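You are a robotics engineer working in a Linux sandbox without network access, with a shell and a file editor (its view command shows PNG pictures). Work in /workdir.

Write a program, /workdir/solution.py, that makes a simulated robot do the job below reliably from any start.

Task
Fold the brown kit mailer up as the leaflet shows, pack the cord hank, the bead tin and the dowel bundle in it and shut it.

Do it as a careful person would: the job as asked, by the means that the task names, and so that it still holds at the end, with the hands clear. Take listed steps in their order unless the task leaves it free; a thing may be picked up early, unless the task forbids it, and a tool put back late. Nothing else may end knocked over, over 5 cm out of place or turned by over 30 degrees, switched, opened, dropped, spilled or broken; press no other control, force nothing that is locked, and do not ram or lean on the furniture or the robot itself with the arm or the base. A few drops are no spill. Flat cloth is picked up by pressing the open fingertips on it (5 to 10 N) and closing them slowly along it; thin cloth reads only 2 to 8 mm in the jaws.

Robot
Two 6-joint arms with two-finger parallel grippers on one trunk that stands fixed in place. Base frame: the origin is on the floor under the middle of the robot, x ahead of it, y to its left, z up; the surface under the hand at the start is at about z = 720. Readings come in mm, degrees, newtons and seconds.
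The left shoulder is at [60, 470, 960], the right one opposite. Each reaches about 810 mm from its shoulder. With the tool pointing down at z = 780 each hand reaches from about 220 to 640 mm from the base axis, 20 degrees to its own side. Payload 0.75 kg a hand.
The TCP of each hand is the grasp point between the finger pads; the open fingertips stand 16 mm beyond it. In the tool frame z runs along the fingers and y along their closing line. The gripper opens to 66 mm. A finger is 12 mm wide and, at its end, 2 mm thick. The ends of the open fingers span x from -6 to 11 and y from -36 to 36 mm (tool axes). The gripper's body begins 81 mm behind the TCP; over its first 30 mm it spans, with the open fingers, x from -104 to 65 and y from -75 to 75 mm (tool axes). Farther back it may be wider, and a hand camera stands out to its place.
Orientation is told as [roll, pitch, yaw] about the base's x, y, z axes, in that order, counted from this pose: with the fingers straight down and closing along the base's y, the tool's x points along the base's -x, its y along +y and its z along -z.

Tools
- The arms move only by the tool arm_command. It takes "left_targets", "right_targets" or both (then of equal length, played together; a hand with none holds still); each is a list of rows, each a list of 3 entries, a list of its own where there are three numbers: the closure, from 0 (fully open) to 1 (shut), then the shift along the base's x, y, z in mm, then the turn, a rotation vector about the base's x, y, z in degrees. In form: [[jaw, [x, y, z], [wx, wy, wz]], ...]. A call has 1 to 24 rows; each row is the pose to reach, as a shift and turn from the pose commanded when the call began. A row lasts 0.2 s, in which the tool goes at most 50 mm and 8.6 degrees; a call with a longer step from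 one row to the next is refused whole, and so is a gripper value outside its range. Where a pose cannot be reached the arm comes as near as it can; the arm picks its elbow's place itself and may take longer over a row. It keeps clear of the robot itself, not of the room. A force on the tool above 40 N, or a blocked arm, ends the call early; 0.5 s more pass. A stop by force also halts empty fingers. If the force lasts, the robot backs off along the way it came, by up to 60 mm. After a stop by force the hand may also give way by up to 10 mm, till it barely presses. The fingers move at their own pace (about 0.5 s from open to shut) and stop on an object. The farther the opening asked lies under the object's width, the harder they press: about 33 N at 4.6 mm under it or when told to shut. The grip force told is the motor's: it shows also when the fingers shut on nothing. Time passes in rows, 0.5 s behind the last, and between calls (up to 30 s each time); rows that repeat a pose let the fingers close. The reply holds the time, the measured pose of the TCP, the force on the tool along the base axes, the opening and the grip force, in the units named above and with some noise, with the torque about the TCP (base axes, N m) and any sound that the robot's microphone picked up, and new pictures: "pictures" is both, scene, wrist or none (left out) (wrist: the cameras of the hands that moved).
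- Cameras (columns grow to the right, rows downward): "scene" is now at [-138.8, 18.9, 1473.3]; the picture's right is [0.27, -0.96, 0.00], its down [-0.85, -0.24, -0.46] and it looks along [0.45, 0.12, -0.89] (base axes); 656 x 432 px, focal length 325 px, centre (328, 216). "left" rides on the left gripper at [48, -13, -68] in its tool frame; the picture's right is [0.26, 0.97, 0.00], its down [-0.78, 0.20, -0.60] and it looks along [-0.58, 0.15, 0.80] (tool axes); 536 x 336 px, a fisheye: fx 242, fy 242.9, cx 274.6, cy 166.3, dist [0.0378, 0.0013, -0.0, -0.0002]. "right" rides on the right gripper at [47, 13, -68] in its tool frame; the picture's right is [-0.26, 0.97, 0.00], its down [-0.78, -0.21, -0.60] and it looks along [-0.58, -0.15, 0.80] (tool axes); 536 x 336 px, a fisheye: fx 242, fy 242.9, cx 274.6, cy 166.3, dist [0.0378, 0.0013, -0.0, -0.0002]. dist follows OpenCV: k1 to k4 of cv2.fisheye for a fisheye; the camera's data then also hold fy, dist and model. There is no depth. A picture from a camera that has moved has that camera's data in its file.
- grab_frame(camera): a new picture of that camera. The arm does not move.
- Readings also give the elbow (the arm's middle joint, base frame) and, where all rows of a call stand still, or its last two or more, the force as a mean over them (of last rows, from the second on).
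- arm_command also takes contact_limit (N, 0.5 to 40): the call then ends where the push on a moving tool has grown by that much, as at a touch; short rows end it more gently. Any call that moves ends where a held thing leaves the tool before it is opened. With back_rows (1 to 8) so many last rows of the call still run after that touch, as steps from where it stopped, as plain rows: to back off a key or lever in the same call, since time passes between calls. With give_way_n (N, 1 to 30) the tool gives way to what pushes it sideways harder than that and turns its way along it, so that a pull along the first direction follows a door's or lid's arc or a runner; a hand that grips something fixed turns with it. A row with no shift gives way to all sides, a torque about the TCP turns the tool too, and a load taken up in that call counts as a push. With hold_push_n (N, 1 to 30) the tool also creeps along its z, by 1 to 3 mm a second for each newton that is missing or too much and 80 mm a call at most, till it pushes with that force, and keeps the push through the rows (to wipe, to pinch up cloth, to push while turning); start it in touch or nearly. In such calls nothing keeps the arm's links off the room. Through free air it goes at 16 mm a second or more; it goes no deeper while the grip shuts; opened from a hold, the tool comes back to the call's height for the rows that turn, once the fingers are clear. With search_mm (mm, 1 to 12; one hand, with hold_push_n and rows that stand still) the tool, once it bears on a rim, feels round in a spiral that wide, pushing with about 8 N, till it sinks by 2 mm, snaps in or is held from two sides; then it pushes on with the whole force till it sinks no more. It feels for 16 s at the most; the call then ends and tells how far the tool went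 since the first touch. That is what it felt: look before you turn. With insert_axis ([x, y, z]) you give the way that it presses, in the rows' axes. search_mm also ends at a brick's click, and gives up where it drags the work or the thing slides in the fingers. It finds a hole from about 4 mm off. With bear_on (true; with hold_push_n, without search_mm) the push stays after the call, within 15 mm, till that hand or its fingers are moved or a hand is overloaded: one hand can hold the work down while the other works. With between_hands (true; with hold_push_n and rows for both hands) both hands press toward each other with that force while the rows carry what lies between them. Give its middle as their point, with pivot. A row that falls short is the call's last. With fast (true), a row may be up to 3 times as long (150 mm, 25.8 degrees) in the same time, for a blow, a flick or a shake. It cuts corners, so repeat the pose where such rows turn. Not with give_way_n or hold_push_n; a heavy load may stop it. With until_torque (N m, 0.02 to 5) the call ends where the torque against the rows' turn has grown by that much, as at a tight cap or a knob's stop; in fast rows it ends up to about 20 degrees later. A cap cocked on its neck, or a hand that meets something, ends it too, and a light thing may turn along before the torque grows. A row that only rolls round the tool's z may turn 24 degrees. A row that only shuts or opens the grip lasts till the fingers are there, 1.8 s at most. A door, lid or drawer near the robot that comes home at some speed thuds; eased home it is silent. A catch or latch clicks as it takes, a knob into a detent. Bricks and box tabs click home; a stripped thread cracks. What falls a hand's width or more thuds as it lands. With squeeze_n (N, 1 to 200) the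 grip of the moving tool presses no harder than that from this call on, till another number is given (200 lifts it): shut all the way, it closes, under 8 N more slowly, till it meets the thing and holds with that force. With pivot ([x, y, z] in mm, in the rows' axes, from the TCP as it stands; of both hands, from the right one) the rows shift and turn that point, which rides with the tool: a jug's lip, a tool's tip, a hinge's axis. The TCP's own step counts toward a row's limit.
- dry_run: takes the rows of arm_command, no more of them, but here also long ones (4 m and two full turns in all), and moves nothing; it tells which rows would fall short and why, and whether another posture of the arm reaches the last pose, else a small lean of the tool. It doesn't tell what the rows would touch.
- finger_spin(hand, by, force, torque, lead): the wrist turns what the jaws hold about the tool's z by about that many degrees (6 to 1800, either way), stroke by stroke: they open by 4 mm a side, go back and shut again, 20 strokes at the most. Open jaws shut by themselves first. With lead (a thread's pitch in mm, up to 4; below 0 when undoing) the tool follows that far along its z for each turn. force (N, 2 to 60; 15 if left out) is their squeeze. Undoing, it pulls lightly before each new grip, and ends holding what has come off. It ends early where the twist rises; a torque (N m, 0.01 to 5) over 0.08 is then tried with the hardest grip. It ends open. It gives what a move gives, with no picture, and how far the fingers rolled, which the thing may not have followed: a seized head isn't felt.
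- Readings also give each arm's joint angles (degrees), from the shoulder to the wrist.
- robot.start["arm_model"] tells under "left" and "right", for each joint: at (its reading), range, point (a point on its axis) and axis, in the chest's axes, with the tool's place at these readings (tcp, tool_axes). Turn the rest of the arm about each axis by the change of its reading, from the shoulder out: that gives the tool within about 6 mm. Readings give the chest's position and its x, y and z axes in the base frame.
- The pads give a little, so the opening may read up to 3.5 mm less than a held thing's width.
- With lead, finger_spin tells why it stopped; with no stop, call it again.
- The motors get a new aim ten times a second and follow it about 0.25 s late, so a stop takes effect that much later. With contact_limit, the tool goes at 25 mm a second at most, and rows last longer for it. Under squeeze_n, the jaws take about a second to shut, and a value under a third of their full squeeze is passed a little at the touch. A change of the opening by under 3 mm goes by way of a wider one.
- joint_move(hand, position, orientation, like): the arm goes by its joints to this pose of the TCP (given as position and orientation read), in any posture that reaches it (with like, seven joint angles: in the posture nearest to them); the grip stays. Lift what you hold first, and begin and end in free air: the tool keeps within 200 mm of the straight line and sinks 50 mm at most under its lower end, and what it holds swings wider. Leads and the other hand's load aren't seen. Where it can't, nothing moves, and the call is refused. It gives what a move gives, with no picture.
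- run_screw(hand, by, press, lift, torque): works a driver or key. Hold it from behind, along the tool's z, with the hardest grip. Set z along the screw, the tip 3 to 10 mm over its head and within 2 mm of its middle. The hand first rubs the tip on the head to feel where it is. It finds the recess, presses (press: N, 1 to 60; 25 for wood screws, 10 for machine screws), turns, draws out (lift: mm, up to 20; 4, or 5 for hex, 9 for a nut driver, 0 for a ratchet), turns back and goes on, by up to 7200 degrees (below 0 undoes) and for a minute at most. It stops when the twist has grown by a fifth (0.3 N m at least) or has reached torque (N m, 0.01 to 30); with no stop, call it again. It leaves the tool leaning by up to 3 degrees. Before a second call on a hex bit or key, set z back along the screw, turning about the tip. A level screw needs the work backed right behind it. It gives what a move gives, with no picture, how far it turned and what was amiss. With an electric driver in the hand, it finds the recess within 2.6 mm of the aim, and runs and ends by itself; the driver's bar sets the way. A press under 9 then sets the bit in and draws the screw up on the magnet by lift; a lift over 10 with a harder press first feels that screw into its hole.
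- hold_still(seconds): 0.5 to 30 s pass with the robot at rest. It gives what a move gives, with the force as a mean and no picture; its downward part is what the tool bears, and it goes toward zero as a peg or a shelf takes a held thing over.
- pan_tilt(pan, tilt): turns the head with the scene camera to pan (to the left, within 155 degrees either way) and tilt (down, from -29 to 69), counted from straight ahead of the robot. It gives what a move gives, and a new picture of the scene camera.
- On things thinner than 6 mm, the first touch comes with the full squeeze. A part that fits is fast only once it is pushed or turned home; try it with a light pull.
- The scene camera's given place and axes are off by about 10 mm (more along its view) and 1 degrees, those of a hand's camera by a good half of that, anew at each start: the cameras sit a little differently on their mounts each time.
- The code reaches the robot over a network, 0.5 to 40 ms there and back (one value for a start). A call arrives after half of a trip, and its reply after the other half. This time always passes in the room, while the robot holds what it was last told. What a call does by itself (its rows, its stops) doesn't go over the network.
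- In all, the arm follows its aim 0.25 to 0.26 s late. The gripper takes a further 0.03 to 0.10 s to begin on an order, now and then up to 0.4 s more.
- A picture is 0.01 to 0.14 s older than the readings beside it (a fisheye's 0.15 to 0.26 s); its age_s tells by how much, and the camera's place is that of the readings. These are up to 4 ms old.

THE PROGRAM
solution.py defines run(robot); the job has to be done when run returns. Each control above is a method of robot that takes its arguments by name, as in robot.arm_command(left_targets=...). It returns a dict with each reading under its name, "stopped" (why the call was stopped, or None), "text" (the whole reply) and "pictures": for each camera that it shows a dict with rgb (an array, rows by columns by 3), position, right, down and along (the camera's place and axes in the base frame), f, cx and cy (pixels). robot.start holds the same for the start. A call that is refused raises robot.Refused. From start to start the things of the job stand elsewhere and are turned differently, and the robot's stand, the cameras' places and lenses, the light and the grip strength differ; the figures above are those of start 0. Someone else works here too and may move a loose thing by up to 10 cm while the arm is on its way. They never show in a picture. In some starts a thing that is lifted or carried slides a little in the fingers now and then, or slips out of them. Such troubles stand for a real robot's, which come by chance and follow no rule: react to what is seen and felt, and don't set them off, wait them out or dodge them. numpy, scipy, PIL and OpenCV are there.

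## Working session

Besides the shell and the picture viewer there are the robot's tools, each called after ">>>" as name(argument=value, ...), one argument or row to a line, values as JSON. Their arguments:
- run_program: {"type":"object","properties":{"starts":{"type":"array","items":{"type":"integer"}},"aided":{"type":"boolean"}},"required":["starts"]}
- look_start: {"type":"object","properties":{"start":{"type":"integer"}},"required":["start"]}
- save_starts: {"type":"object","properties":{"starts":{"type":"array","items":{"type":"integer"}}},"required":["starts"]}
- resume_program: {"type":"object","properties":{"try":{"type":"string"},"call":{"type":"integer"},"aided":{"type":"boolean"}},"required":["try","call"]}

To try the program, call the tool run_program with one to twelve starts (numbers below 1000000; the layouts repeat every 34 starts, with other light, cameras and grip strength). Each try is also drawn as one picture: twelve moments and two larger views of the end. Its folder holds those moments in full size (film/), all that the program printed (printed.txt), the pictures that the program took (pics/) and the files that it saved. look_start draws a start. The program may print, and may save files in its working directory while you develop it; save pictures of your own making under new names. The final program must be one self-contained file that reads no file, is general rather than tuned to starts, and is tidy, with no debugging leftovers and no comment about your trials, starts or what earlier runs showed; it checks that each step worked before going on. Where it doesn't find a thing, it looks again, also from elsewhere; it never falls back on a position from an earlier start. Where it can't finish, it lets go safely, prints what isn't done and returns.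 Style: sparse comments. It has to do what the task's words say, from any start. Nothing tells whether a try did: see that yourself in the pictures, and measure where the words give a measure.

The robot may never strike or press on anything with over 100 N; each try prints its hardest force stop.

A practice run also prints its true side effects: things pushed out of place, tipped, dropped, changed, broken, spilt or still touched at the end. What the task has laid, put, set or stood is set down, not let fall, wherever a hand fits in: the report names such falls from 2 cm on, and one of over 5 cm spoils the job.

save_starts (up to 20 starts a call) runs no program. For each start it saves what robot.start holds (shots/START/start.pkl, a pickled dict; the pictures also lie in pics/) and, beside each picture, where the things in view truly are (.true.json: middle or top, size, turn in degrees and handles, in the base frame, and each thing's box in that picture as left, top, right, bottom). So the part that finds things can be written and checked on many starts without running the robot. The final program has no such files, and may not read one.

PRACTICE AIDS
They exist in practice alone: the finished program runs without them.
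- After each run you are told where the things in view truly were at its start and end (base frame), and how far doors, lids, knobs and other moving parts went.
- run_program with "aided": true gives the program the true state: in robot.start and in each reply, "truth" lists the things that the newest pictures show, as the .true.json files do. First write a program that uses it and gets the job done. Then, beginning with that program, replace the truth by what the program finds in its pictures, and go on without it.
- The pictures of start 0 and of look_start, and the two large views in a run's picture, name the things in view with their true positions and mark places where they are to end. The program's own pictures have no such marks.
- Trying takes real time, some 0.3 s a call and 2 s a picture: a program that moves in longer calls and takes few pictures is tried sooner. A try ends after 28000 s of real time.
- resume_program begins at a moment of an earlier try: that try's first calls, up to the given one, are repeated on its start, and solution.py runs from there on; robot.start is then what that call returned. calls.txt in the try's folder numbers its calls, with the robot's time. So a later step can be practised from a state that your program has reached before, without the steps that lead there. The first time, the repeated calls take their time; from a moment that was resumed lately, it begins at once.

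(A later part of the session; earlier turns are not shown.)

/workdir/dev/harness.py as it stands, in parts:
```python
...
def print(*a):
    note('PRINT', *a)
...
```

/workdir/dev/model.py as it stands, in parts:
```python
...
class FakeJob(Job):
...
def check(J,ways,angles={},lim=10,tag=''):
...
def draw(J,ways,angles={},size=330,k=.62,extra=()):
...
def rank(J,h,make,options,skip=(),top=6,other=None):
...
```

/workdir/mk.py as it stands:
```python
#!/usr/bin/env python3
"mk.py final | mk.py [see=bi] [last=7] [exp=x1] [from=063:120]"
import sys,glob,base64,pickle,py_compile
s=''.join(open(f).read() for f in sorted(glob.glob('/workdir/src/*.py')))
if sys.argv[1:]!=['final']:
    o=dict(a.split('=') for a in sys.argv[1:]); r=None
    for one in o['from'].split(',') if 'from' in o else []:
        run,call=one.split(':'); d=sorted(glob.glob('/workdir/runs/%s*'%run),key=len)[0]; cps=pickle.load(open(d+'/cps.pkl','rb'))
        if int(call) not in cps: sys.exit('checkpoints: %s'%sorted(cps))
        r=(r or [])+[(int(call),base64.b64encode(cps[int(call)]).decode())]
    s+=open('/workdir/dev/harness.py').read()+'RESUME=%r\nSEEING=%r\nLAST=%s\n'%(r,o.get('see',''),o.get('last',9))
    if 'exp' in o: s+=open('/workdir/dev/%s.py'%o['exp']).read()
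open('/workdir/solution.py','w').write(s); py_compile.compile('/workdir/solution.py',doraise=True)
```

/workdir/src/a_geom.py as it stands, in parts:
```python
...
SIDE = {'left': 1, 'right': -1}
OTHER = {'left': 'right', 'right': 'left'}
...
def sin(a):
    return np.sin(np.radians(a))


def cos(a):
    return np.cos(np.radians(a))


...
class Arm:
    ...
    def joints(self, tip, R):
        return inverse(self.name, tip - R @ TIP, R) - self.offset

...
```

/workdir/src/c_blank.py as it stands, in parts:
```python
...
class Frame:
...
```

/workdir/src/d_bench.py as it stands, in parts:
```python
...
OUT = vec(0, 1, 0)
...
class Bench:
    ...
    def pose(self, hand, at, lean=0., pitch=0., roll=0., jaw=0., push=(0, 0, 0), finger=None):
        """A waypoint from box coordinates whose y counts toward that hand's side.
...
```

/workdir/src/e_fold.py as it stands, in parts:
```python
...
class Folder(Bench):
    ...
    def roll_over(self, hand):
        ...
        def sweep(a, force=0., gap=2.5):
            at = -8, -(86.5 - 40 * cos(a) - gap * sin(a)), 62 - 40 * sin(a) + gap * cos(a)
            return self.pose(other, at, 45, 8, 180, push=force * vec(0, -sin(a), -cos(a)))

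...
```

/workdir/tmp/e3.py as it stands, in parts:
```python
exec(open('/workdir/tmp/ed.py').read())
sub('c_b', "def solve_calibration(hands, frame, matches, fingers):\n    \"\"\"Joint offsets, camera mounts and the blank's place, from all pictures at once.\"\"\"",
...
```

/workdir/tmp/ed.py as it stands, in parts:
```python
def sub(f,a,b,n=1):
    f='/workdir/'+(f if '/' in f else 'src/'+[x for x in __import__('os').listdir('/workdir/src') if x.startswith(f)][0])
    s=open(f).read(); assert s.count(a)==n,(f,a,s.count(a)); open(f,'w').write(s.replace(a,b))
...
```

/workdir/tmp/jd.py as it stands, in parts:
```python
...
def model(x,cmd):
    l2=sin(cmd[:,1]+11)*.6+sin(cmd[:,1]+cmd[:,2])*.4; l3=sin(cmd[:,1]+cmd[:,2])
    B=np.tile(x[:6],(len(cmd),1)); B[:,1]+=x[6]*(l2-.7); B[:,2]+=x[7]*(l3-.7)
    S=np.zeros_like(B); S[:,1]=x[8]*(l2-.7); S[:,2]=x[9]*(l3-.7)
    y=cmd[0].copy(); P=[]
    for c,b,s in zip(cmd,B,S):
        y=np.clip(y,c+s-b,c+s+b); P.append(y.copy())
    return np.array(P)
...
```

```bash
cd /workdir; cat src/f_pack.py src/g_job.py; cat dev/harness.py
```

```text
# ---------------------------------------------------------------- packing

GRIP_HEIGHT = 11.
# Where a thing goes in the box, its turn there, and how the hand tilts to get by the lid and the walls.
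SLOTS_IN_BOX = {'bead tin': ((23, -45), (0, 180), rx(-12)), 'cord hank': ((23, 23), (90, -90), ry(-28)),
                'dowel bundle': ((-17, 0), (90, -90), ry(-4))}


def footprint(name, place, rim=0.):
    half = np.array(SIZES[name][:2]) / 2 + rim
    points = np.unique(block((0, -half[0], half[0], -half[1], half[1]), (0, -half[0], half[0], -half[1], half[1]), 8), axis=0)
    return place(points[np.hypot(*points[:, :2].T) < half[0] + 1] if name == 'bead tin' else points)


def grip_on(centre, R, jaw=0., back=0.):
    return Way(centre + (6 - back) * R[:, 2], R, jaw)


class Packer(Folder):
    def grips(self, hand, name, tilts):
        """Ways to take a thing, the best first: (worth, tilt along it, its turn, tool axes)."""
        arm, place, found = self.hands[hand], self.places[name], []
        centre, jaw, obstacles = place(0, 0, GRIP_HEIGHT), min(66, SIZES[name][1] + 24), self.obstacles(hand)
        near = [footprint(n, p) + 14 * UP for n, p in self.places.items() if n != name]
        near = cKDTree(np.vstack(near + [np.zeros((1, 3))]))
        for yaw in range(0, 360, 20) if name == 'bead tin' else (place.yaw, place.yaw + 180):
            for along in tilts:
                for across in (0, 8, -8, 16, -16):
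                    R = rz(yaw) @ rx(across) @ ry(along) @ DOWN
                    ways = [grip_on(centre + abs(sin(across)) * jaw / 3 * UP, R, jaw, back) for back in (0, 45, 100)]
                    margin = min(arm.margin(w.p, w.R) for w in ways)
                    if margin > 2:
                        room = min(self.room(ways, obstacles, -20), 3 * near.query(hand_points(ways[0]))[0].min() - 9)
                        found.append((min(margin, 9) + min(room, 14) - .7 * abs(across), along, yaw, ways[0]))
                        break
        return sorted(found, key=lambda g: -g[0])

    def take(self, hand, name, plan):
        """plan gives the grip and what goes with it. It is made anew where the thing is not as last seen."""
        for _ in range(4):
            was, (way, rest) = self.places[name], plan()
            hover = shifted(way, -100 * way.R[:, 2], 66)
            self.locate(name, self.views({hand: hover}))
            now = self.places[name]
            twist = 0 if name == 'bead tin' else wrap(now.yaw - was.yaw, 180)
            if np.linalg.norm(now.origin - was.origin) < 14 and abs(twist) < 12:
                break
        else:
            raise Trouble('the %s does not stay in its place' % name)
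        way = Way(now.origin + rz(twist) @ (way.p - was.origin), rz(twist) @ way.R, way.jaw)
        self.hands.reach(hand, shifted(way, -32 * way.R[:, 2]))
        self.hands.go(hand, way, step=14, free=.6)
        self.hands.go(hand, way._replace(jaw=0), rest=4, squeeze_n=20)
        self.check_grip(hand, name)
        self.hands.carrying = name
        self.hands.go(hand, shifted(way, 42 * UP, 0), step=20)
        return rest

    def check_grip(self, hand, name):
        if not -9 < self.hands[hand].gap - SIZES[name][1] < 6:
            raise Trouble('the %s is not in the fingers' % name)

    def put(self, hand, name, way, above):
        self.travel({hand: shifted(way, above)})
        self.hands.reach(hand, shifted(way, above * .8))
        self.check_grip(hand, name)
        self.hands.go(hand, way, step=16, free=.6)
        self.check_grip(hand, name)
        self.hands.carrying = None
        jaw = self.hands[hand].gap + 8
        self.hands.go(hand, way._replace(jaw=jaw), rest=2)
        self.hands.go(hand, shifted(way, above, jaw), step=25)

    def hand_for(self, name):
        return 'left' if self.places[name].y > 0 else 'right'

    def pack(self, name):
        hand = self.hand_for(name)
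        arm, obstacles, (at, yaws, tilt) = self.hands[hand], self.obstacles(hand), SLOTS_IN_BOX[name]
        width, height = SIZES[name][1:]
        centre = self.box(*at, CARD + GRIP_HEIGHT + 1 + np.hypot(*tilt[:2, 2]) * (width - height / 2) / 2)
        ends = []
        for along in range(-32, 33, 4):
            for yaw in yaws:
                R = tilt @ rz(yaw) @ ry(along) @ DOWN
                way = grip_on(centre, self.box.R @ R, width + 7)
                above = self.box.R @ vec(80 * R[0, 2] / R[2, 2] - 6, 0, 80)
                ways = [shifted(way, above * f) for f in (0, .3, .6, 1)]
                margin = min(arm.margin(w.p, w.R) for w in ways)
                if margin > 3:
                    clear = obstacles.query(np.vstack([hand_points(w) for w in ways]).reshape(-1, 3)[
                        np.vstack([hand_points(w) for w in ways])[:, 2] > TABLE + 25], distance_upper_bound=30)[0].min()
                    ends.append((min(margin, 9) + 2 * min(clear, 9) - .1 * abs(along), along, way._replace(jaw=0), above))

        def plan():
            options = [(worth + value - .02 * np.abs(arm.joints(*grip[:2]) - arm.joints(*way[:2])).max(), grip, (way, above))
                       for worth, along, _, grip in self.grips(hand, name, {end[1] for end in ends})
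                       for value, same, way, above in ends if same == along]
            if not options:
                raise Trouble('the %s is out of reach' % name)
            return max(options, key=lambda option: option[0])[1:]

        self.put(hand, name, *self.take(hand, name, plan))
        self.places[name] = Frame(*centre[:2], self.box.yaw + yaws[0])

    def park(self, name, busy):
        """Sets a thing down where the work does not need the table. busy: points that have to stay free."""
        hand = self.hand_for(name)
        arm = self.hands[hand]

        def plan():
            place = self.places[name]
            clutter = self.clutter[cKDTree(footprint(name, place, 22)).query(self.clutter)[0] > 8]
            others = [footprint(n, p, 10) for n, p in self.places.items() if n != name]
            free = cKDTree(np.vstack([busy, clutter] + others))
            spots = []
            for x in np.arange(270, 570, 10.):
                for y in np.arange(170, 430, 10.) * SIDE[hand]:
                    for yaw in (0, 45, 90, 135) if name != 'bead tin' else (0,):
                        points = footprint(name, Frame(x, y, yaw))
                        room = min(free.query(points)[0].min(), self.far + 8 - points[:, 0].max(), points[:, 0].min() - 245)
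                        stretch = np.linalg.norm((shoulder(hand) - (x, y, 0))[:2])
                        spots.append((min(room, 16) - .01 * np.hypot(x - place.x, y - place.y) - .1 * max(0, stretch - 530), x, y, yaw))
            grips = self.grips(hand, name, range(-32, 33, 8))
            for _, along, grip_yaw, grip in sorted(grips, key=lambda g: .1 * abs(g[1]) - g[0])[:12]:
                for _, x, y, yaw in sorted(spots, reverse=True)[:6]:
                    turns = [yaw, yaw + 180] if name != 'bead tin' else [grip_yaw + t for t in (0, 30, -30, 60, -60)]
                    for to in sorted(turns, key=lambda t: abs(wrap(t - grip_yaw))):
                        swing = rz(to - grip_yaw)
                        way = Way(vec(x, y, TABLE + .5) + swing @ (grip.p - place.origin), swing @ grip.R, 0)
                        if min(arm.margin(way.p + z * UP, way.R) for z in (0, 45)) > 4:
                            return grip, (way, Frame(x, y, yaw))
            raise Trouble('the %s cannot be moved out of the way' % name)

        way, place = self.take(hand, name, plan)
        self.put(hand, name, way, 42 * UP)
        self.places[name] = place


# ---------------------------------------------------------------- the job

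class Job(Packer):
    def ensure(self, what, done, act, *panels, tries=4):
        """Does a step, and again, till the pictures show it done."""
        for _ in range(tries):
            if done():
                return
            try:
                act()
            except (Trouble, self.robot.Refused) as trouble:
                print('%s: %s' % (what, trouble))
                self.withdraw()
            self.observe(*panels)
        if not done():
            raise Trouble('could not ' + what)

    def within(self, low, high, *panels):
        return lambda: all(low <= self.angles[name] <= high for name in panels)

    def slide_to(self, goal):
        slide, near = (self.carry, (20, 30, 8)) if self.angles['front'] > 70 else (self.drag, (13, 20, 6))
        self.ensure('slide the mailer into place', lambda: (np.abs(self.box.values() - goal.values()) < near).all(), lambda: slide(goal))

    def set_up(self):
        for last in (False, False, True):
            try:
                views = self.calibrate()
                break
            except Trouble:
                if last:
                    raise
        self.survey(views)
        y = np.clip(self.box.y, -20, 20)
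        self.stands = Frame(np.clip(self.box.x, 305, 345), y, 0), Frame(402, y, 0)

    def clear_table(self):
        first, second = self.stands
        blank = np.vstack([card_points(Frame(0, 0, 0), {}) - TABLE * UP]) * (1, 1, 0)
        busy = [Frame(*(self.box.values() * (1 - f) + first.values() * f))(blank[::3]) for f in np.linspace(0, 1, 6)]
        busy += [second(block((0, -150, 70, -240, 240), (0, -150, 70, -240, 240))), first(block((0, 140, 205, -175, 0), (0, 140, 205, -175, 0)))]
        busy = np.vstack(busy)
        tree = cKDTree(busy)
        for name in sorted(SIZES, key=lambda name: -SIZES[name][0]):
            def clear():
                place = self.places[name]
                stretch = np.linalg.norm((place.origin - shoulder(self.hand_for(name)))[:2])
                return tree.query(footprint(name, place))[0].min() > 7 and stretch < 575
            self.handle(name, 'move the %s out of the way' % name, clear, lambda: self.park(name, busy))

    def handle(self, name, what, done, act):
        for _ in range(6):
            if done():
                return
            try:
                act()
            except (Trouble, self.robot.Refused) as trouble:
                print('%s: %s' % (what, trouble))
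                self.withdraw()
                self.observe()
                self.locate(name, [])
        if not done():
            raise Trouble('could not ' + what)

    def raise_walls(self):
        if self.angles['back'] < 25:
            self.slide_to(self.stands[0])
        self.ensure('lift the lid', self.within(25, 100, 'back'), self.lift_lid, 'back', 'lid', 'right wing', tries=7)
        self.slide_to(self.stands[1])
        self.ensure('raise the back wall', self.within(75, 100, 'back'), self.raise_back, 'back', 'lid', 'right wing')
        self.slide_to(self.stands[1])
        self.ensure('lift the front wall', self.within(24, 100, 'front'), self.lift_front, 'front', 'right front ear', tries=7)
        self.ensure('raise the front wall', self.within(76, 100, 'front'), self.raise_front, 'front', 'right front ear', 'left front ear')

    def turn_in_ears(self):
        for hand in ('right', 'left'):
            ears = {wall: '%s %s ear' % (hand, wall) for wall in ('back', 'front')}

            def turn_in():
                self.slide_to(self.stands[1])
                self.turn_ears(hand, [wall for wall, ear in ears.items() if self.angles[ear] < 74])

            self.ensure('turn in the %s ears' % hand, self.within(74, 100, *ears.values()), turn_in, *ears, *ears.values())

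    def roll_sides(self):
        for hand in ('right', 'left'):
            parts = [hand + ' ' + part for part in ('outer', 'top', 'inner')]

            def roll():
                self.slide_to(self.stands[1])
                self.roll_side(hand)

            self.ensure('roll the %s wall' % hand, lambda: self.angles[parts[0]] > 80 and sum(map(self.angles.get, parts)) > 255,
                        roll, *parts, tries=10)
            self.seat_side(hand)
            self.observe(*parts)

    def packed(self, name):
        return (np.abs(self.box.local(self.places[name].origin)[:2]) < (48, 78)).all()

    def pack_things(self):
        for name in SLOTS_IN_BOX:
            self.handle(name, 'pack the ' + name, lambda: self.packed(name), lambda: (self.pack(name), self.observe()))

    def fold_flaps(self):
        for hand in SIDE:
            wing, tops = hand + ' wing', [157, 154, 151, 148]

            def fold():
                self.steady(OTHER[hand])
                if self.angles['tuck'] < 55 and self.angles[wing] < 45:
                    self.fold_tuck(hand)
                if self.angles[wing] < 88:
                    self.fold_wing(hand, tops.pop())
                self.leave_front(OTHER[hand])

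            self.ensure('fold the %s and the tuck flap' % wing, lambda: self.angles[wing] >= 88 and self.angles['tuck'] >= 55,
                        fold, 'tuck', wing)

    def shut_lid(self):
        self.ensure('shut the lid', self.within(85, 97, 'lid'), lambda: self.shut('left' if self.box.yaw < 6 else 'right'), 'lid', 'tuck')

    STEPS = [('find the mailer and the things', set_up), ('clear the table', clear_table),
             ('raise the front and back walls', raise_walls), ('turn in the ears', turn_in_ears),
             ('roll the side walls', roll_sides), ('pack the things', pack_things),
             ('fold the wings and the tuck flap', fold_flaps), ('shut the lid', shut_lid)]


def run(robot):
    job = Job(robot)
    for i, (_, step) in enumerate(Job.STEPS):
        try:
            step(job)
        except (Trouble, robot.Refused) as trouble:
            job.withdraw()
            print('Stopped: %s. Not done: %s.' % (trouble, '; '.join(what for what, _ in Job.STEPS[i:])))
            return
    print('The mailer is folded, packed and shut.')


import pickle, base64, zlib, traceback, sys, time
np.set_printoptions(precision=1, suppress=True, linewidth=200)
def note(*a):
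    with open('out.txt', 'a') as f: f.write(' '.join(map(str, a)) + '\n')
def panel_name(n):
    n = n.replace('brown kit mailer', '').strip()
    return n.replace('outer wall', 'outer').replace('wall top', 'top').replace('inner wall', 'inner').replace(' wall', '').replace(' flap', '').replace('lid wing', 'wing')
def short(n):
    return {'front':'F','back':'B','lid':'Lid','tuck':'Tk'}.get(n) or n.replace('left ','l').replace('right ','r').replace('front ear','FE').replace('back ear','BE').replace('outer','O').replace('top','T').replace('inner','I').replace('wing','W')
def print(*a):
    note('PRINT', *a)
class Spy:
    def __init__(s, robot):
        s._r, s.start, s.Refused, s.n, s.log, s.truth, s.J, s.clock = robot, robot.start, robot.Refused, 0, [], {}, None, 0
        s.see(robot.start)
    def see(s, r):
        for t in r.get('truth') or []: s.truth[t['name']] = dict(t, call=s.n)
    def __getattr__(s, k):
        def call(**kw):
            r = getattr(s._r, k)(**kw); s.n += 1; s.see(r); s.clock = r.get('clock', s.clock)
            f, where = sys._getframe(1), []
            while f:
                if f.f_code.co_name not in ('send','move','go','call','run','<lambda>','<module>','<listcomp>','ensure','handle','wait','look','dev_run') and f.f_code.co_filename == sys._getframe(0).f_code.co_filename: where.append('%s:%d' % (f.f_code.co_name, f.f_lineno))
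                f = f.f_back
            J, tips = s.J, {}
            if J and J.box and 'left_position' in r:
                for h in SIDE:
                    a = J.hands[h]; tips[h] = (J.box.local(a.pose(inverse(h, *read_pose(r, h)))[0]), J.box.local(a.pose(a.aim)[0]), np.array(r.get(h + '_mean force', r[h + '_contact_force'])) @ J.box.R, r[h + '_finger_gap'], h + '_targets' in kw)
            ex = [l for l in r['text'].split('\n') if not l.startswith(('left_','right_','chest','head','clock','right joints','left joints','stops so far','taken','picture'))]
            s.log.append(dict(n=s.n, k=k, where=where, tips=tips, ex=ex, truth={t['name']: t for t in r.get('truth') or []}, clock=s.clock, box=J.box.values() if J and J.box else None,
                              joints={h: dict(q=inverse(h, *read_pose(r, h)), aim=a.aim.copy(), lead=a.lead.copy(), push=a.push.copy(), drift=a.drift.copy(), moved=h + '_targets' in kw, rows=len(kw.get(h + '_targets', ()))) for h, a in J.hands.arms.items()} if J and 'left_position' in r else None))
            if ex and any(ex): note('   !!', s.n, where[:3], ex)
            return r
        return call
def pack_view(v):
    d = {k: x for k, x in v.__dict__.items() if k not in ('rgb', 'red', 'brown', 'arm', 'data') and not k.startswith('_')}
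    d['arm'] = dict(v.arm.__dict__) if v.arm else None
    d['data'] = dict(v.data, rgb=cv2.imencode('.png', np.asarray(v.data['rgb'], np.uint8))[1])
    return d
class Dev(Job):
    shift, stage = np.zeros(3), 0
    def true_box(s):
        t = s.robot.truth.get('brown kit mailer')
        return None if t is None else vec(t['centre'][0], t['centre'][1], t['yaw'] + 90) + s.shift
    def true_angles(s, since=6):
        return {panel_name(n): t['now'] for n, t in s.robot.truth.items() if 'now' in t and 'mailer' in n and t['call'] >= s.robot.n - since}
    def true_place(s, name):
        t = s.robot.truth.get(name)
        return None if t is None else vec(t['centre'][0], t['centre'][1], t['yaw']) + s.shift
    def record(s, kind, views, **more):
        pickle.dump(dict(views=[pack_view(v) for v in views], truth=s.robot.truth, n=s.robot.n, shift=s.shift, box=s.box.values(), angles=dict(s.angles),
                         places={k: p.values() for k, p in s.places.items()}, hands={h: dict(s.hands[h].__dict__) for h in SIDE}, scene_pose=s.scene_pose, **more),
                    open('%s_%03d.pkl' % (kind, s.robot.n), 'wb'))
    def calibrate(s):
        views = Job.calibrate(s)
        s.shift = np.zeros(3)
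        if s.true_box() is not None: s.shift = s.box.values() - s.true_box()
        note('calibrated', s.box.values(), 'shift', s.shift)
        return views
    def fit(s, views, changed):
        s.record('box', views, changed=changed)
        true = s.true_angles()
        if 'b' in SEEING:
            t0 = time.process_time(); box, angles = Job.fit(s, views, changed); t0 = time.process_time() - t0
            note('%3d seen' % s.robot.n, box.values(), 'err', box.values() - s.true_box() if s.robot.truth else '', '%.1fs' % t0,
                 ' '.join('%s=%.0f%s' % (short(k), a, '(%.0f)' % true[k] if k in true else '') for k, a in angles.items() if k in changed or abs(a - true.get(k, a)) > 4))
            return box, angles
        angles = dict(s.angles, **true)
        note('%3d true' % s.robot.n, s.true_box(), ' '.join('%s=%.0f' % (short(k), a) for k, a in angles.items() if k in changed or (k in true and abs(a - s.angles[k]) > 2)), 'unseen:', [short(k) for k in changed if k not in true])
        return Frame(*s.true_box()), angles
    def observe(s, *changed, hands=SIDE):
        Job.observe(s, *changed, hands=hands)
        if len(hands) == 2: s.checkpoint()
    def survey(s, views):
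        if 'i' in SEEING:
            s.record('survey0', views); Job.survey(s, views)
            for name in SIZES: note('   survey', name, s.places[name].values(), s.true_place(name))
            return
        for h in SIDE: views += s.views({h: Way(vec(340, 270 * SIDE[h], 980), attitude(SIDE[h], 0, 0, 0), 66)})
        views.append(s.look_down()); s.record('survey', views)
        for name in SIZES: s.places[name] = Frame(*s.true_place(name))
        s.clutter = np.array([(327, 500, TABLE), (327, 267, TABLE)] + [(*(t['centre'][:2] + s.shift[:2]), TABLE) for n, t in s.robot.truth.items() if 'peg' in n])
        s.far = max(s.far, max(footprint(n, p)[:, 0].max() for n, p in s.places.items()))
    def locate(s, name, views):
        if 'i' in SEEING:
            s.record('thing', views, name=name); Job.locate(s, name, views)
            note('%3d locate' % s.robot.n, name, s.places[name].values(), s.true_place(name)); return
        views = views or [s.look_down()]
        s.record('thing', views, name=name); s.places[name] = Frame(*s.true_place(name)); note('%3d place' % s.robot.n, name, s.places[name].values())
    def checkpoint(s):
        s.robot.saved[s.robot.n] = zlib.compress(pickle.dumps(freeze({k: v for k, v in s.__dict__.items() if k not in ('robot', 'hands')}) | {'arms': {h: s.hands[h].__dict__ for h in SIDE}, 'TRUTH': s.robot.truth}))
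        pickle.dump(s.robot.saved, open('cps.pkl', 'wb'))
def freeze(o):
    if isinstance(o, Frame): return ('FRAME', o.values())
    if isinstance(o, dict): return {k: freeze(v) for k, v in o.items()}
    if isinstance(o, tuple): return tuple(freeze(v) for v in o)
    return o
def thaw(o):
    if isinstance(o, tuple) and len(o) == 2 and isinstance(o[0], str) and o[0] == 'FRAME': return Frame(*o[1])
    if isinstance(o, dict): return {k: thaw(v) for k, v in o.items()}
    if isinstance(o, tuple): return tuple(thaw(v) for v in o)
    return o
def run(robot):
    if RESUME: robot.start['pictures'] = {h: dict(position=[0,0,0], right=[1,0,0], down=[0,1,0], along=[0,0,1]) for h in SIDE}
    spy = Spy(robot); spy.saved = {}; J = spy.J = Dev(spy); t0 = time.time()
    if RESUME:
        spy.n, st = min([(n, pickle.loads(zlib.decompress(base64.b64decode(b)))) for n, b in RESUME], key=lambda c: sum(np.abs(c[1]['arms'][h]['q'] - J.hands[h].q).sum() for h in SIDE))
        for h in SIDE: J.hands[h].__dict__.update(st['arms'][h])
        spy.truth = dict(st.pop('TRUTH'), **spy.truth); del st['arms']; J.__dict__.update(thaw(st))
    try:
        if 'main' in globals(): main(J)
        else:
            for J.stage in range(J.stage, min(LAST + 1, len(Job.STEPS))):
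                note('== %s  call %d clock %.0f real %.0f' % (Job.STEPS[J.stage][0], spy.n, spy.clock, time.time() - t0))
                Job.STEPS[J.stage][1](J)
                if J.stage == 0: J.stage = 1; J.checkpoint()
            note('== END call %d clock %.0f real %.0f' % (spy.n, spy.clock, time.time() - t0))
    except Trouble as t: note('GAVE UP', t)
    except Exception: note(traceback.format_exc())
    pickle.dump(spy.log, open('log.pkl', 'wb'))
```

```bash
cd /workdir; ls dev tmp; cat dev/dry.py; cat dev/model.py; cat dev/lg.py; cat dev/o.sh; cat tmp/ed.py
```

```text
dev:
base.py
dry.py
e1.py
e2.py
flatfit.py
hands.py
harness.py
lg.py
lib1.py
model.py
o.sh
ps.py
x1.py
x10.py
x11.py
x12.py
x13.py
x14.py
x15.py
x16.py
x17.py
x18.py
x19.py
x2.py
x20.py
x21.py
x22.py
x23.py
x24.py
x25.py
x3.py
x30.py
x4.py
x5.py
x6.py
x7.py
x8.py
x9.py

tmp:
a.jpg
b.jpg
d0.txt
d1.txt
d2.txt
e1.py
e2.py
e3.py
ed.py
fits.pkl
hz.py
j.png
ja.py
jb.py
jc.py
jd.py
lay.py
m.png
m1.py
m2.py
mont.py
parts.py
q.py
q2.py
rect.py
sheet0.jpg
sheet1.jpg
sheet2.jpg
smoke
smoke.py
st.py
sum.py
t1.py
t10.py
t11.py
t12.py
t13.py
t14.py
t15.py
t2.py
t3.py
t4.py
t5.py
t6.py
t7.py
t8.py
t9.py
und.py
v.png
# offline pass over layouts: ideal arms, no contact; reports reach problems and clearances
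import sys,pickle,glob,json,time,traceback
exec(''.join(open(f).read() for f in sorted(glob.glob('/workdir/src/*.py'))))
np.set_printoptions(precision=1,suppress=True,linewidth=200)
class Fake:
    Refused=KeyError
    def __init__(s,st): s.start=st; s.r=dict(st); s.clock=0; s.n=0; s.out=[]; s.stuck={}
    def arm_command(s,**kw):
        J=s.J; f=sys._getframe(1); names=[]
        while f: names.append(f.f_code.co_name); loc=f.f_locals if f.f_code.co_name in('take','put') else locals().get('loc'); f=f.f_back
        for h in SIDE:
            a=J.hands[h]; p,R=forward(h,a.aim); s.r[h+'_position']=p; s.r[h+'_orientation']=Rotation.from_matrix(R@DOWN).as_euler('xyz',degrees=True)
            if h+'_targets' in kw:
                g=66*(1-kw[h+'_targets'][-1][0]); n=len(kw[h+'_targets'])
                if g<.5: g=SIZES[loc['name']][1] if loc else 8.4 if 'roll_over' in names else 2.8
                s.r[h+'_finger_gap']=g
        s.clock+=.5+.2*n; s.n+=1; who=[x for x in names if x not in('send','move','go','reach','lift','travel','views','hold')][0]
        P=[hand_points(J.hands[h].here()) for h in SIDE]; d=cKDTree(P[0]).query(P[1],distance_upper_bound=40)[0].min()
        if d<18: s.out.append('%s hands %.0f'%(who,d))
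        for h,p in zip(SIDE,P):
            d=np.hypot(np.maximum(p[:,0]-168,0),np.maximum(p[:,2]-880,0)).min()
            if d<8: s.out.append('%s %s deck %.0f'%(who,h,d))
        return dict(s.r,stopped=None,text='',pictures={h:None for h in SIDE})
    def hold_still(s,seconds): s.clock+=seconds; return dict(s.r,stopped=None,text='')
class Dry(Job):
    def views(s,goals): s.travel(goals); return []
    def look_down(s): return None
    def fit(s,views,changed): return s.box,s.angles
    def locate(s,name,views): pass
    def route(s,hand,goal,others):
        path=Job.route(s,hand,goal,others); ob=s.obstacles(hand,*others); load=SIZES.get(s.hands.carrying) if s.hands[hand].jaw<1 else None
        r=[s.room([w],ob,15,load) for w in [s.hands[hand].here()]+path]
        if min(r)<min(7,r[0]-1.5,r[-1]-1.5): s.robot.out.append('route %s %s %.0f (%.0f %.0f)'%(sys._getframe(3).f_code.co_name,hand,min(r),r[0],r[-1]))
        return path
    def pry(s,hand,x,crease,length,top,force):
        s.hands.go(hand,s.pry_start(hand,x,crease+length),*[s.pose(hand,(x,crease+length*cos(a),length*sin(a)),6,jaw=56,finger=OUT) for a in (0,top)])
    def withdraw(s): raise RuntimeError(traceback.format_exc()[-700:])
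    def park(s,name,busy):
        was=s.places[name].values(); Job.park(s,name,busy); s.robot.out.append('park %s %s>%s'%(name[:4],np.int32(was),np.int32(s.places[name].values())))
    def put(s,hand,name,way,above):
        Job.put(s,hand,name,way,above)
        if VERB: print('   put',name,s.box.local(way.p),s.box.R.T@way.R[:,2],s.box.R.T@way.R[:,0])
VERB='-v' in sys.argv
for k in [int(a) for a in sys.argv[1:] if a.isdigit()] or range(34):
    st=pickle.load(open(f'/workdir/shots/{k}/start.pkl','rb')); T={}
    for f in glob.glob(f'/workdir/shots/{k}/pics/*.true.json'):
        d=json.load(open(f))
        for t in (d if isinstance(d,list) else d.get('things',d)): T[t['name']]=t
    r=Fake(st); J=r.J=Dry(r); m=T['brown kit mailer']; J.box=Frame(*m['centre'][:2],m['yaw']+90); t0=time.time()
    J.places={n:Frame(*T[n]['centre'][:2],T[n]['yaw']) for n in SIZES}
    J.clutter=np.array([(327,600,TABLE)]+[(*t['centre'][:2],TABLE) for n,t in T.items() if 'peg' in n])
    J.far=max(580,J.box(np.c_[OUTLINE,OUTLINE[:,0]*0])[:,0].max(),max(footprint(n,p)[:,0].max() for n,p in J.places.items()))
    J.calibrate=lambda:(J.press_card(J.box),J.leave_card(),[])[2]; J.survey=lambda v:None
    try:
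        J.hands.move({h:[Way(vec(330,330*SIDE[h],950),DOWN,66)] for h in SIDE})
        for what,step in Job.STEPS: step(J)
    except Exception as e: r.out.append('FAIL %s: %s'%(what,e if isinstance(e,(RuntimeError,Trouble)) else traceback.format_exc()[-600:]))
    print(k,'%d calls %.0f s cpu %.0f:'%(r.n,r.clock,time.time()-t0),'; '.join(dict.fromkeys(r.out)),flush=True)
import glob, pickle
exec(''.join(open(f).read() for f in sorted(glob.glob('/workdir/src/*.py'))))
from scipy.spatial import cKDTree, ConvexHull
np.set_printoptions(precision=1, suppress=True, linewidth=200)
def note(*a): print(*a)
def loft(secs):
    "secs: (z,x0,x1,y0,y1)"
    return np.array([(x,y,z) for z,x0,x1,y0,y1 in secs for x in (x0,x1) for y in (y0,y1)],float)
def parts(hand,gap):
    g=gap/2; out={}
    for s,n in ((1,'f+'),(-1,'f-')):
        out[n]=loft([(15.6,-1.2,8.3,s*(g-.4),s*(g+1.1)),(-30,-17,19,s*(g+3.6),s*(g+17.3))])
        out['r'+n[1]]=loft([(-30,-17,19,s*(g+3.6),s*(g+17.3)),(-55,-24,31,s*(g+4),s*(g+26)),(-81,-24,25,s*(g+4),s*(g+28))])
    c=-13*SIDE[hand]
    out['rail']=loft([(-81,-30,22,-75,75),(-111,-30,22,-75,75)])
    out['house']=loft([(-95,-104,0,-26,26),(-142,-104,0,-26,26)])
    out['cam']=loft([(-64,40,66,c-17,c+17),(-95,20,66,c-17,c+17)])
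    out['wrist']=loft([(-111,-36,36,-36,36),(-235,-36,36,-36,36)])
    return out
_c={}
def surface(V,d=4.):
    h=ConvexHull(V); P=[]
    for a,b,c in V[h.simplices]:
        n=int(max(np.linalg.norm(b-a),np.linalg.norm(c-a),np.linalg.norm(c-b))/d)+1
        i,j=np.meshgrid(np.arange(n+1),np.arange(n+1)); k=i+j<=n
        P.append(a+np.outer(i[k]/n,b-a)+np.outer(j[k]/n,c-a))
    P=np.vstack(P); _,u=np.unique(np.round(P/(d*.7)),axis=0,return_index=True)
    return np.vstack([P[u],V])
def cloud(hand,w):
    k=(hand,int(round(w.jaw or 0)))
    if k not in _c: _c[k]={n:surface(V,2.5 if n[0]=='f' else 5.) for n,V in parts(hand,k[1]).items()}
    return {n:w.p+(P-TIP)@w.R.T for n,P in _c[k].items()}
def to_panel(P,name,place):
    p,R=place; L=(P-p)@R; poly=PANELS[name][3][:,:2]
    d=np.full(len(P),1e9); ins=np.ones(len(P),bool); e0,e1=poly[1]-poly[0],poly[2]-poly[1]; sg=np.sign(e0[0]*e1[1]-e0[1]*e1[0])
    for a,b in zip(poly,np.roll(poly,-1,0)):
        t=b-a; u=np.clip((L[:,:2]-a)@t/(t@t),0,1); d=np.minimum(d,np.linalg.norm(L[:,:2]-a-u[:,None]*t,axis=1))
        ins&=sg*(t[0]*(L[:,1]-a[1])-t[1]*(L[:,0]-a[0]))>=0
    d[ins]=0
    return np.hypot(d,np.maximum(np.abs(L[:,2]-1.4)-1.4,0))
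class FakeArm(Arm):
    def __init__(s,n): s.name,s.side,s.offset=n,SIDE[n],np.zeros(6)
class FakeJob(Job):
    def __init__(s,box): s.box=box; s.hands={h:FakeArm(h) for h in SIDE}
def check(J,ways,angles={},lim=10,tag=''):
    "ways: hand->Way (base frame)"
    pl=folded(angles); C={h:cloud(h,w) for h,w in ways.items()}; s=tag
    for h,w in ways.items():
        s+=' |%s m%.0f'%(h[0],J.hands[h].margin(w.p,w.R))
        for n,P in C[h].items():
            L=J.box.local(P)
            if n[0]!='f' and L[:,2].min()<lim+10: s+=' %s/table %.0f'%(n,L[:,2].min())
            deck=np.hypot(np.maximum(P[:,0]-150,0),np.maximum(P[:,2]-895,0)).min()
            if deck<25: s+=' %s/deck %.0f'%(n,deck)
            for k in PANELS:
                if abs(pl[k][1][2,2]-1)<1e-6 and abs(pl[k][0][2])<1e-6: continue
                d=to_panel(L,k,pl[k]).min()
                if d<lim: s+=' %s/%s %.0f'%(n,k.replace('left ','l').replace('right ','r').replace(' ',''),d)
    if len(C)==2:
        A,B=(np.vstack(list(c.values())) for c in C.values()); s+=' |hh %.0f'%cKDTree(A).query(B)[0].min()
    print(s)
def draw(J,ways,angles={},size=330,k=.62,extra=()):
    pl=folded(angles); faces=[]
    for n,(p,R) in pl.items(): faces.append((p+PANELS[n][3]@R.T,(110,160,200)))
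    for h,w in ways.items():
        for n,V in parts(h,w.jaw or 0).items():
            V=J.box.local(w.p+(V-TIP)@w.R.T)
            for t in ConvexHull(V).simplices: faces.append((V[t],(200,120,90) if h=='left' else (90,110,210)))
    ims=[]
    for r,u,o in (((0,-1,0),(0,0,1),.85),((1,0,0),(0,0,1),.85),((0,-1,0),(1,0,0),.58)):
        r,u=vec(*r),vec(*u); f=np.cross(u,r); im=np.full((size,size,3),255,np.uint8)
        for V,c in sorted(faces,key=lambda a:-(a[0]@f).mean()):
            px=np.int32(np.c_[size/2+k*V@r,size*o-k*V@u]*16); n=unit(np.cross(V[1]-V[0],V[2]-V[0])+1e-9)
            cv2.fillPoly(im,[px],[int(x*(.6+.4*abs(n@unit(f+.4*r-.6*u)))) for x in c],cv2.LINE_AA,4)
            if c[2]==200: cv2.polylines(im,[px],True,(20,60,90),1,cv2.LINE_AA,4)
        ims.append(im)
    return np.hstack(ims)
def gaps(J,h,w,angles,skip=()):
    "smallest clearance and what it is between; skip: (part prefix, panel substring)"
    pl=folded(angles); best=(99,'')
    for n,P in cloud(h,w).items():
        L=J.box.local(P[::2])
        if n[0]!='f': best=min(best,(L[:,2].min()-3,n+'/table'))
        for k in PANELS:
            if abs(pl[k][1][2,2]-1)<1e-6 and abs(pl[k][0][2])<1e-6: continue
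            if any(n.startswith(a) and b in k for a,b in skip): continue
            c=pl[k][0]+pl[k][1]@PANELS[k][3].mean(0)
            if np.linalg.norm(L-c,axis=1).min()>130: continue
            best=min(best,(to_panel(L,k,pl[k]).min(),n+'/'+k))
    return best
def rank(J,h,make,options,skip=(),top=6,other=None):
    "make(option) -> list of (Way, angles)"
    res=[]; T=cKDTree(np.vstack(list(cloud(OTHER[h],other).values()))) if other else None
    for o in options:
        seq=make(*o); q=np.array([J.hands[h].joints(w.p,w.R) for w,_ in seq])
        m=min((q-JOINT_LOW).min(),(JOINT_HIGH-q).min())
        if m<4 or (len(q)>1 and np.abs(np.diff(q,axis=0)).max()>100): continue
        g=min(gaps(J,h,w,a,skip)+(i,) for i,(w,a) in enumerate(seq))
        if T: g=min(g,min((T.query(np.vstack(list(cloud(h,w).values())))[0].min()-8,'hand',i) for i,(w,a) in enumerate(seq)))
        res.append((round(g[0],1),round(m),o,g[1:]))
    for r in sorted(res,reverse=True)[:top]: print('  ',r)
#!/usr/bin/env python3
"lg.py run from to [angles regex]: call by call"
import sys,glob,pickle,re,numpy as np
np.set_printoptions(precision=1,suppress=True,linewidth=200)
src=open('/workdir/dev/harness.py').read(); exec(src[src.index('def panel_name'):src.index('def print')])
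d=sorted(glob.glob('/workdir/runs/%s*'%sys.argv[1]))[-1]; a,b=int(sys.argv[2]),int(sys.argv[3]); pat=sys.argv[4] if len(sys.argv)>4 else '.'
for e in pickle.load(open(d+'/log.pkl','rb')):
    if not a<=e['n']<=b: continue
    s='%d %s'%(e['n'],'<'.join(w if i==0 or 1 else w for i,w in enumerate([w for w in e['where'] if not w.startswith(('reach','views','lift'))][:1])))
    for h,(p,aim,f,gap,moved) in e['tips'].items():
        if moved or e['k']=='hold_still': s+=' %s(%.0f %.0f %.1f)e(%.0f %.0f %.0f)f(%.0f %.0f %.0f)g%.0f'%(h[0].upper(),*p,*(p-aim),*f,gap)
    t=e['truth'].get('brown kit mailer')
    if t: s+=' box %d %d %d %d/%d'%(*t['centre'],t['yaw']+90,t['tilt'])
    for n,t in sorted(e['truth'].items()):
        k=short(panel_name(n)) if 'now' in t else ''.join(w[0] for w in n.split())
        if 'now' in t and re.fullmatch(pat,k) and abs(t['now'])>.6: s+=' %s=%.0f'%(k,t['now'])
        elif 'now' not in t and pat!='.' and re.fullmatch(pat,k): s+=' %s=%s'%(k,(*map(int,t['centre']),int(t['yaw']),int(t['tilt'])))
    print(s,*[x for x in e['ex'] if x])
#!/bin/bash
for d in /workdir/runs/$1*; do echo "#### $(basename $d)"; sed -E 's/ +/ /g; s/\(the readings are from after the stop\).*//; s/ unseen: \[\]//; s/, approached as far as the arm can//' $d/out.txt | grep -v '^== ' | cut -c1-${2:-200}; tail -1 $d/out.txt | grep '^== '; done
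def sub(f,a,b,n=1):
    f='/workdir/'+(f if '/' in f else 'src/'+[x for x in __import__('os').listdir('/workdir/src') if x.startswith(f)][0])
    s=open(f).read(); assert s.count(a)==n,(f,a,s.count(a)); open(f,'w').write(s.replace(a,b))
def between(f,a,b,new):
    f='/workdir/'+(f if '/' in f else 'src/'+[x for x in __import__('os').listdir('/workdir/src') if x.startswith(f)][0])
    s=open(f).read(); i=s.index(a); j=s.index(b,i) if b else len(s); open(f,'w').write(s[:i]+new+s[j:])
```

```bash
cd /workdir; cat > tmp/q3.py <<'E'
exec(open('/workdir/dev/model.py').read())
J=FakeJob(Frame(402,0,0))
ang={'front':85,'back':85,'lid':5,**{h+' '+w+' ear':84 for h in SIDE for w in('front','back')}}
for hand in ('right',):
    other=OTHER[hand]
    hold=J.pose(hand,(0,94.6,45),58,0,0,20,(0,0,0),OUT)
    print(J.hands[hand].joints(hold.p,hold.R))
    print('pin', J.hands[other].joints(*J.pose(other,(0,38,3),15,10,180)[:2]))
    def mk(lean,pitch,roll,x):
        seq=[]
        for a,gap in ((-10,45),(-10,2.5),(30,2.5),(65,2.5),(88,2.5)):
            at = x, -(86.5 - 40 * cos(a) - gap * sin(a)), 62 - 40 * sin(a) + gap * cos(a)
            seq.append((J.pose(other,at,lean,pitch,roll),dict(ang,**{hand+' outer':90,hand+' top':82,hand+' inner':8+a})))
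        return seq
    for w,_ in mk(45,8,180,-8): print(J.hands[other].joints(w.p,w.R))
    rank(J,other,mk,[(l,p,r,x) for l in (25,35,45,55) for p in (-10,0,10) for r in (0,90,150,180,-90) for x in (0,-8)],skip=[('f','inner'),('f','top')],top=25,other=hold)
E
python3 tmp/q3.py
```

```text
[ 29.8  41.5 107.5  96.9  47.8 -52.9]
pin [  51.4   45.9   85.4    2.6   30.8 -129.3]
[  51.2   38.8   86.3   57.7   23.  -173.5]
[ 50.7  42.9  88.2  71.2  20.8 171.6]
[ 50.9  46.7  86.9  78.   19.9 164.5]
[ 52.1  50.9  82.2  76.8  19.2 166.7]
[ 53.2  53.4  77.9  71.9  18.9 172.6]
   (np.float64(2.6), 13, (35, 0, 180, -8), ('hand', 4))
   (np.float64(2.5), 13, (35, 10, 180, 0), ('hand', 4))
   (np.float64(2.4), 12, (35, 10, -90, -8), ('house/front', 4))
   (np.float64(1.9), 13, (35, 10, 150, -8), ('rail/front', 4))
   (np.float64(1.1), 13, (35, 0, 150, -8), ('hand', 4))
   (np.float64(0.9), 15, (55, 10, 90, 0), ('rail/lid', 0))
   (np.float64(0.9), 9, (45, 10, 90, 0), ('rail/tuck', 0))
   (np.float64(0.6), 14, (35, 10, -90, 0), ('rail/tuck', 0))
   (np.float64(0.2), 9, (45, 10, 90, -8), ('cam/front', 4))
   (np.float64(0.0), 15, (55, 10, 180, 0), ('rail/left front ear', 2))
   (np.float64(0.0), 15, (55, 10, 180, -8), ('rail/front', 2))
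   (np.float64(0.0), 15, (55, 10, 90, -8), ('cam/front', 3))
   (np.float64(0.0), 15, (55, 10, 0, 0), ('house/left wing', 1))
   (np.float64(0.0), 15, (55, 10, 0, -8), ('house/left wing', 1))
   (np.float64(0.0), 14, (45, 0, 150, -8), ('rail/front', 4))
   (np.float64(0.0), 14, (45, 0, 90, -8), ('rail/tuck', 0))
   (np.float64(0.0), 14, (45, 0, -90, -8), ('house/left back ear', 3))
   (np.float64(-0.0), 14, (35, 10, 150, 0), ('hand', 4))
   (np.float64(0.0), 14, (35, 10, 0, 0), ('house/lid', 1))
   (np.float64(0.0), 13, (55, 0, 180, -8), ('rail/left front ear', 2))
   (np.float64(0.0), 13, (55, 0, 90, -8), ('rail/tuck', 0))
   (np.float64(0.0), 13, (45, 0, 150, 0), ('rail/front', 4))
   (np.float64(0.0), 13, (45, 0, 90, 0), ('rail/lid', 4))
   (np.float64(0.0), 13, (45, 0, 0, -8), ('house/lid', 1))
   (np.float64(0.0), 13, (45, 0, -90, 0), ('house/left back ear', 3))
```

```bash
cd /workdir; cat > tmp/q3.py <<'E'
exec(open('/workdir/dev/model.py').read())
ang={'front':85,'back':85,'lid':5,**{h+' '+w+' ear':84 for h in SIDE for w in('front','back')}}
for box in (Frame(402,0,0),):
  J=FakeJob(box)
  for hand in ('right',):
    other=OTHER[hand]
    hold=J.pose(hand,(0,94.6,45),58,0,0,20,(0,0,0),OUT)
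    def mk(lean,pitch,roll,x):
        seq=[]
        for a,gap in ((-10,45),(-10,2.5),(30,2.5),(65,2.5),(88,2.5)):
            at = x, -(86.5 - 40 * cos(a) - gap * sin(a)), 62 - 40 * sin(a) + gap * cos(a)
            seq.append((J.pose(other,at,lean,pitch,roll),dict(ang,**{hand+' outer':90,hand+' top':82,hand+' inner':8+a})))
        return seq
    rank(J,other,mk,[(l,p,r,x) for l in (34,38,42) for p in (-8,-4,0,4,8) for r in (150,165,180) for x in (0,-6)],skip=[('f','inner'),('f','top')],top=12,other=hold)
    s=mk(38,0,165,0)
    for w,a in s: print(J.hands[other].joints(w.p,w.R)); check(J,{other:w,hand:hold},a,14)
    cv2.imwrite('tmp/m.png',np.vstack([draw(J,{other:w,hand:hold},a,size=400,k=1.1) for w,a in (s[1],s[4])]))
E
python3 tmp/q3.py
```

```text
   (np.float64(4.7), 9, (38, 4, 180, -6), ('hand', 4))
   (np.float64(4.6), 11, (38, 8, 180, 0), ('hand', 4))
   (np.float64(3.2), 10, (38, 8, 180, -6), ('rail/front', 4))
   (np.float64(3.0), 15, (38, 4, 150, -6), ('hand', 4))
   (np.float64(2.8), 15, (34, 8, 165, -6), ('hand', 4))
   (np.float64(2.2), 15, (34, 8, 180, -6), ('hand', 4))
   (np.float64(2.1), 14, (34, 4, 165, -6), ('hand', 4))
   (np.float64(2.0), 14, (34, 4, 180, -6), ('hand', 4))
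   (np.float64(2.0), 13, (38, 0, 150, -6), ('hand', 4))
   (np.float64(1.9), 15, (34, 8, 150, -6), ('hand', 4))
   (np.float64(1.8), 15, (34, 8, 180, 0), ('hand', 4))
   (np.float64(1.5), 14, (42, 0, 150, -6), ('rail/front', 4))
[  49.2   43.4   72.9   38.8   39.9 -140.9]
 |l m27 cam/lid 0 cam/tuck 0 |r m29 f+/router 6 f+/rtop 1 f+/rinner 0 f-/rfrontear 4 f-/rbackear 4 f-/router 0 f-/rtop 12 |hh 53
[  48.7   46.7   75.6   44.1   35.7 -147.9]
 |l m23 f+/rinner 2 f-/rinner 1 cam/lid 0 cam/tuck 12 |r m29 f+/router 6 f+/rtop 1 f+/rinner 0 f-/rfrontear 4 f-/rbackear 4 f-/router 0 f-/rtop 12 |hh 35
[  48.9   50.2   74.5   46.6   33.8 -150.8]
 |l m20 f+/rinner 2 f-/rinner 2 cam/lid 0 |r m29 f+/router 6 f+/rtop 1 f+/rinner 1 f-/rfrontear 4 f-/rbackear 4 f-/router 0 f-/rtop 12 |hh 34
[  50.1   54.6   69.4   45.4   33.7 -148.5]
 |l m15 f+/rinner 1 f-/rinner 1 rail/front 8 cam/back 6 cam/lid 0 |r m29 f+/router 6 f+/rtop 1 f+/rinner 1 f-/rfrontear 4 f-/rbackear 4 f-/router 0 f-/rtop 12 f-/rinner 12 |hh 23
[  51.2   57.4   64.4   42.8   34.6 -144.8]
 |l m13 f+/rfrontear 10 f+/rbackear 11 f+/router 7 f+/rtop 11 f+/rinner 0 f-/rfrontear 10 f-/rbackear 12 f-/router 8 f-/rinner 0 rail/front 6 cam/back 4 cam/lid 0 |r m29 f+/router 6 f+/rtop 1 f+/rinner 1 f-/rfrontear 4 f-/rbackear 4 f-/router 0 f-/rtop 12 f-/rinner 7 |hh 11
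```

View /workdir/tmp/m.png

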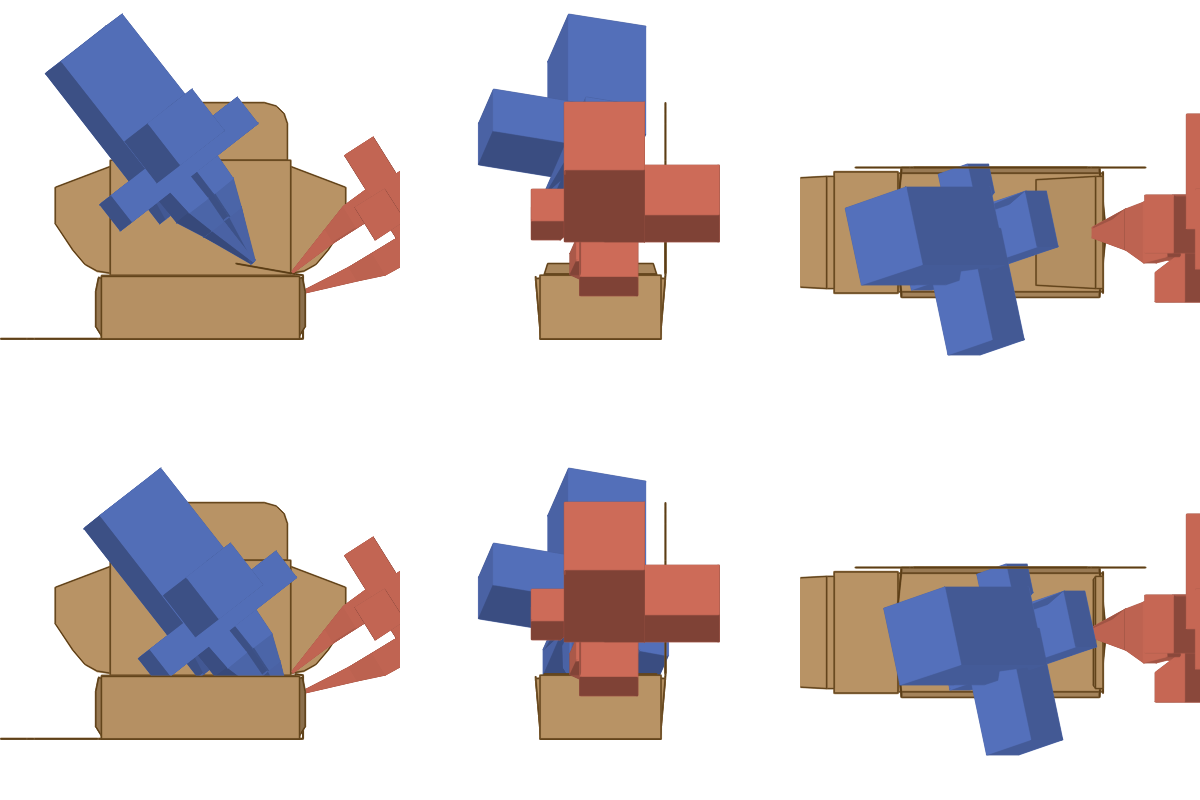

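```bash
cd /workdir; python3 - <<'E'
exec(open('/workdir/tmp/ed.py').read())
sub('e',"at = -8, -(86.5","at = -5, -(86.5")
sub('e',"self.pose(other, at, 45, 8, 180,","self.pose(other, at, 38, 6, 178,")
E
python3 dev/dry.py 7 30 2>&1 | cut -c1-900; ./mk.py last=4 from=068_start30:208,068_start7:186,068_start23:128,068_start30:130
```

```text
7 297 calls 684 s cpu 7: park dowe [ 448 -257   89]>[ 450 -290    0]; park cord [456 221 -76]>[460 260   0]; crease_side hands 17; roll_over hands 13; put hands 16
30 289 calls 692 s cpu 7: park dowe [ 479 -193  166]>[ 510 -230   90]; crease_side hands 17; roll_over hands 13; put hands 16
```

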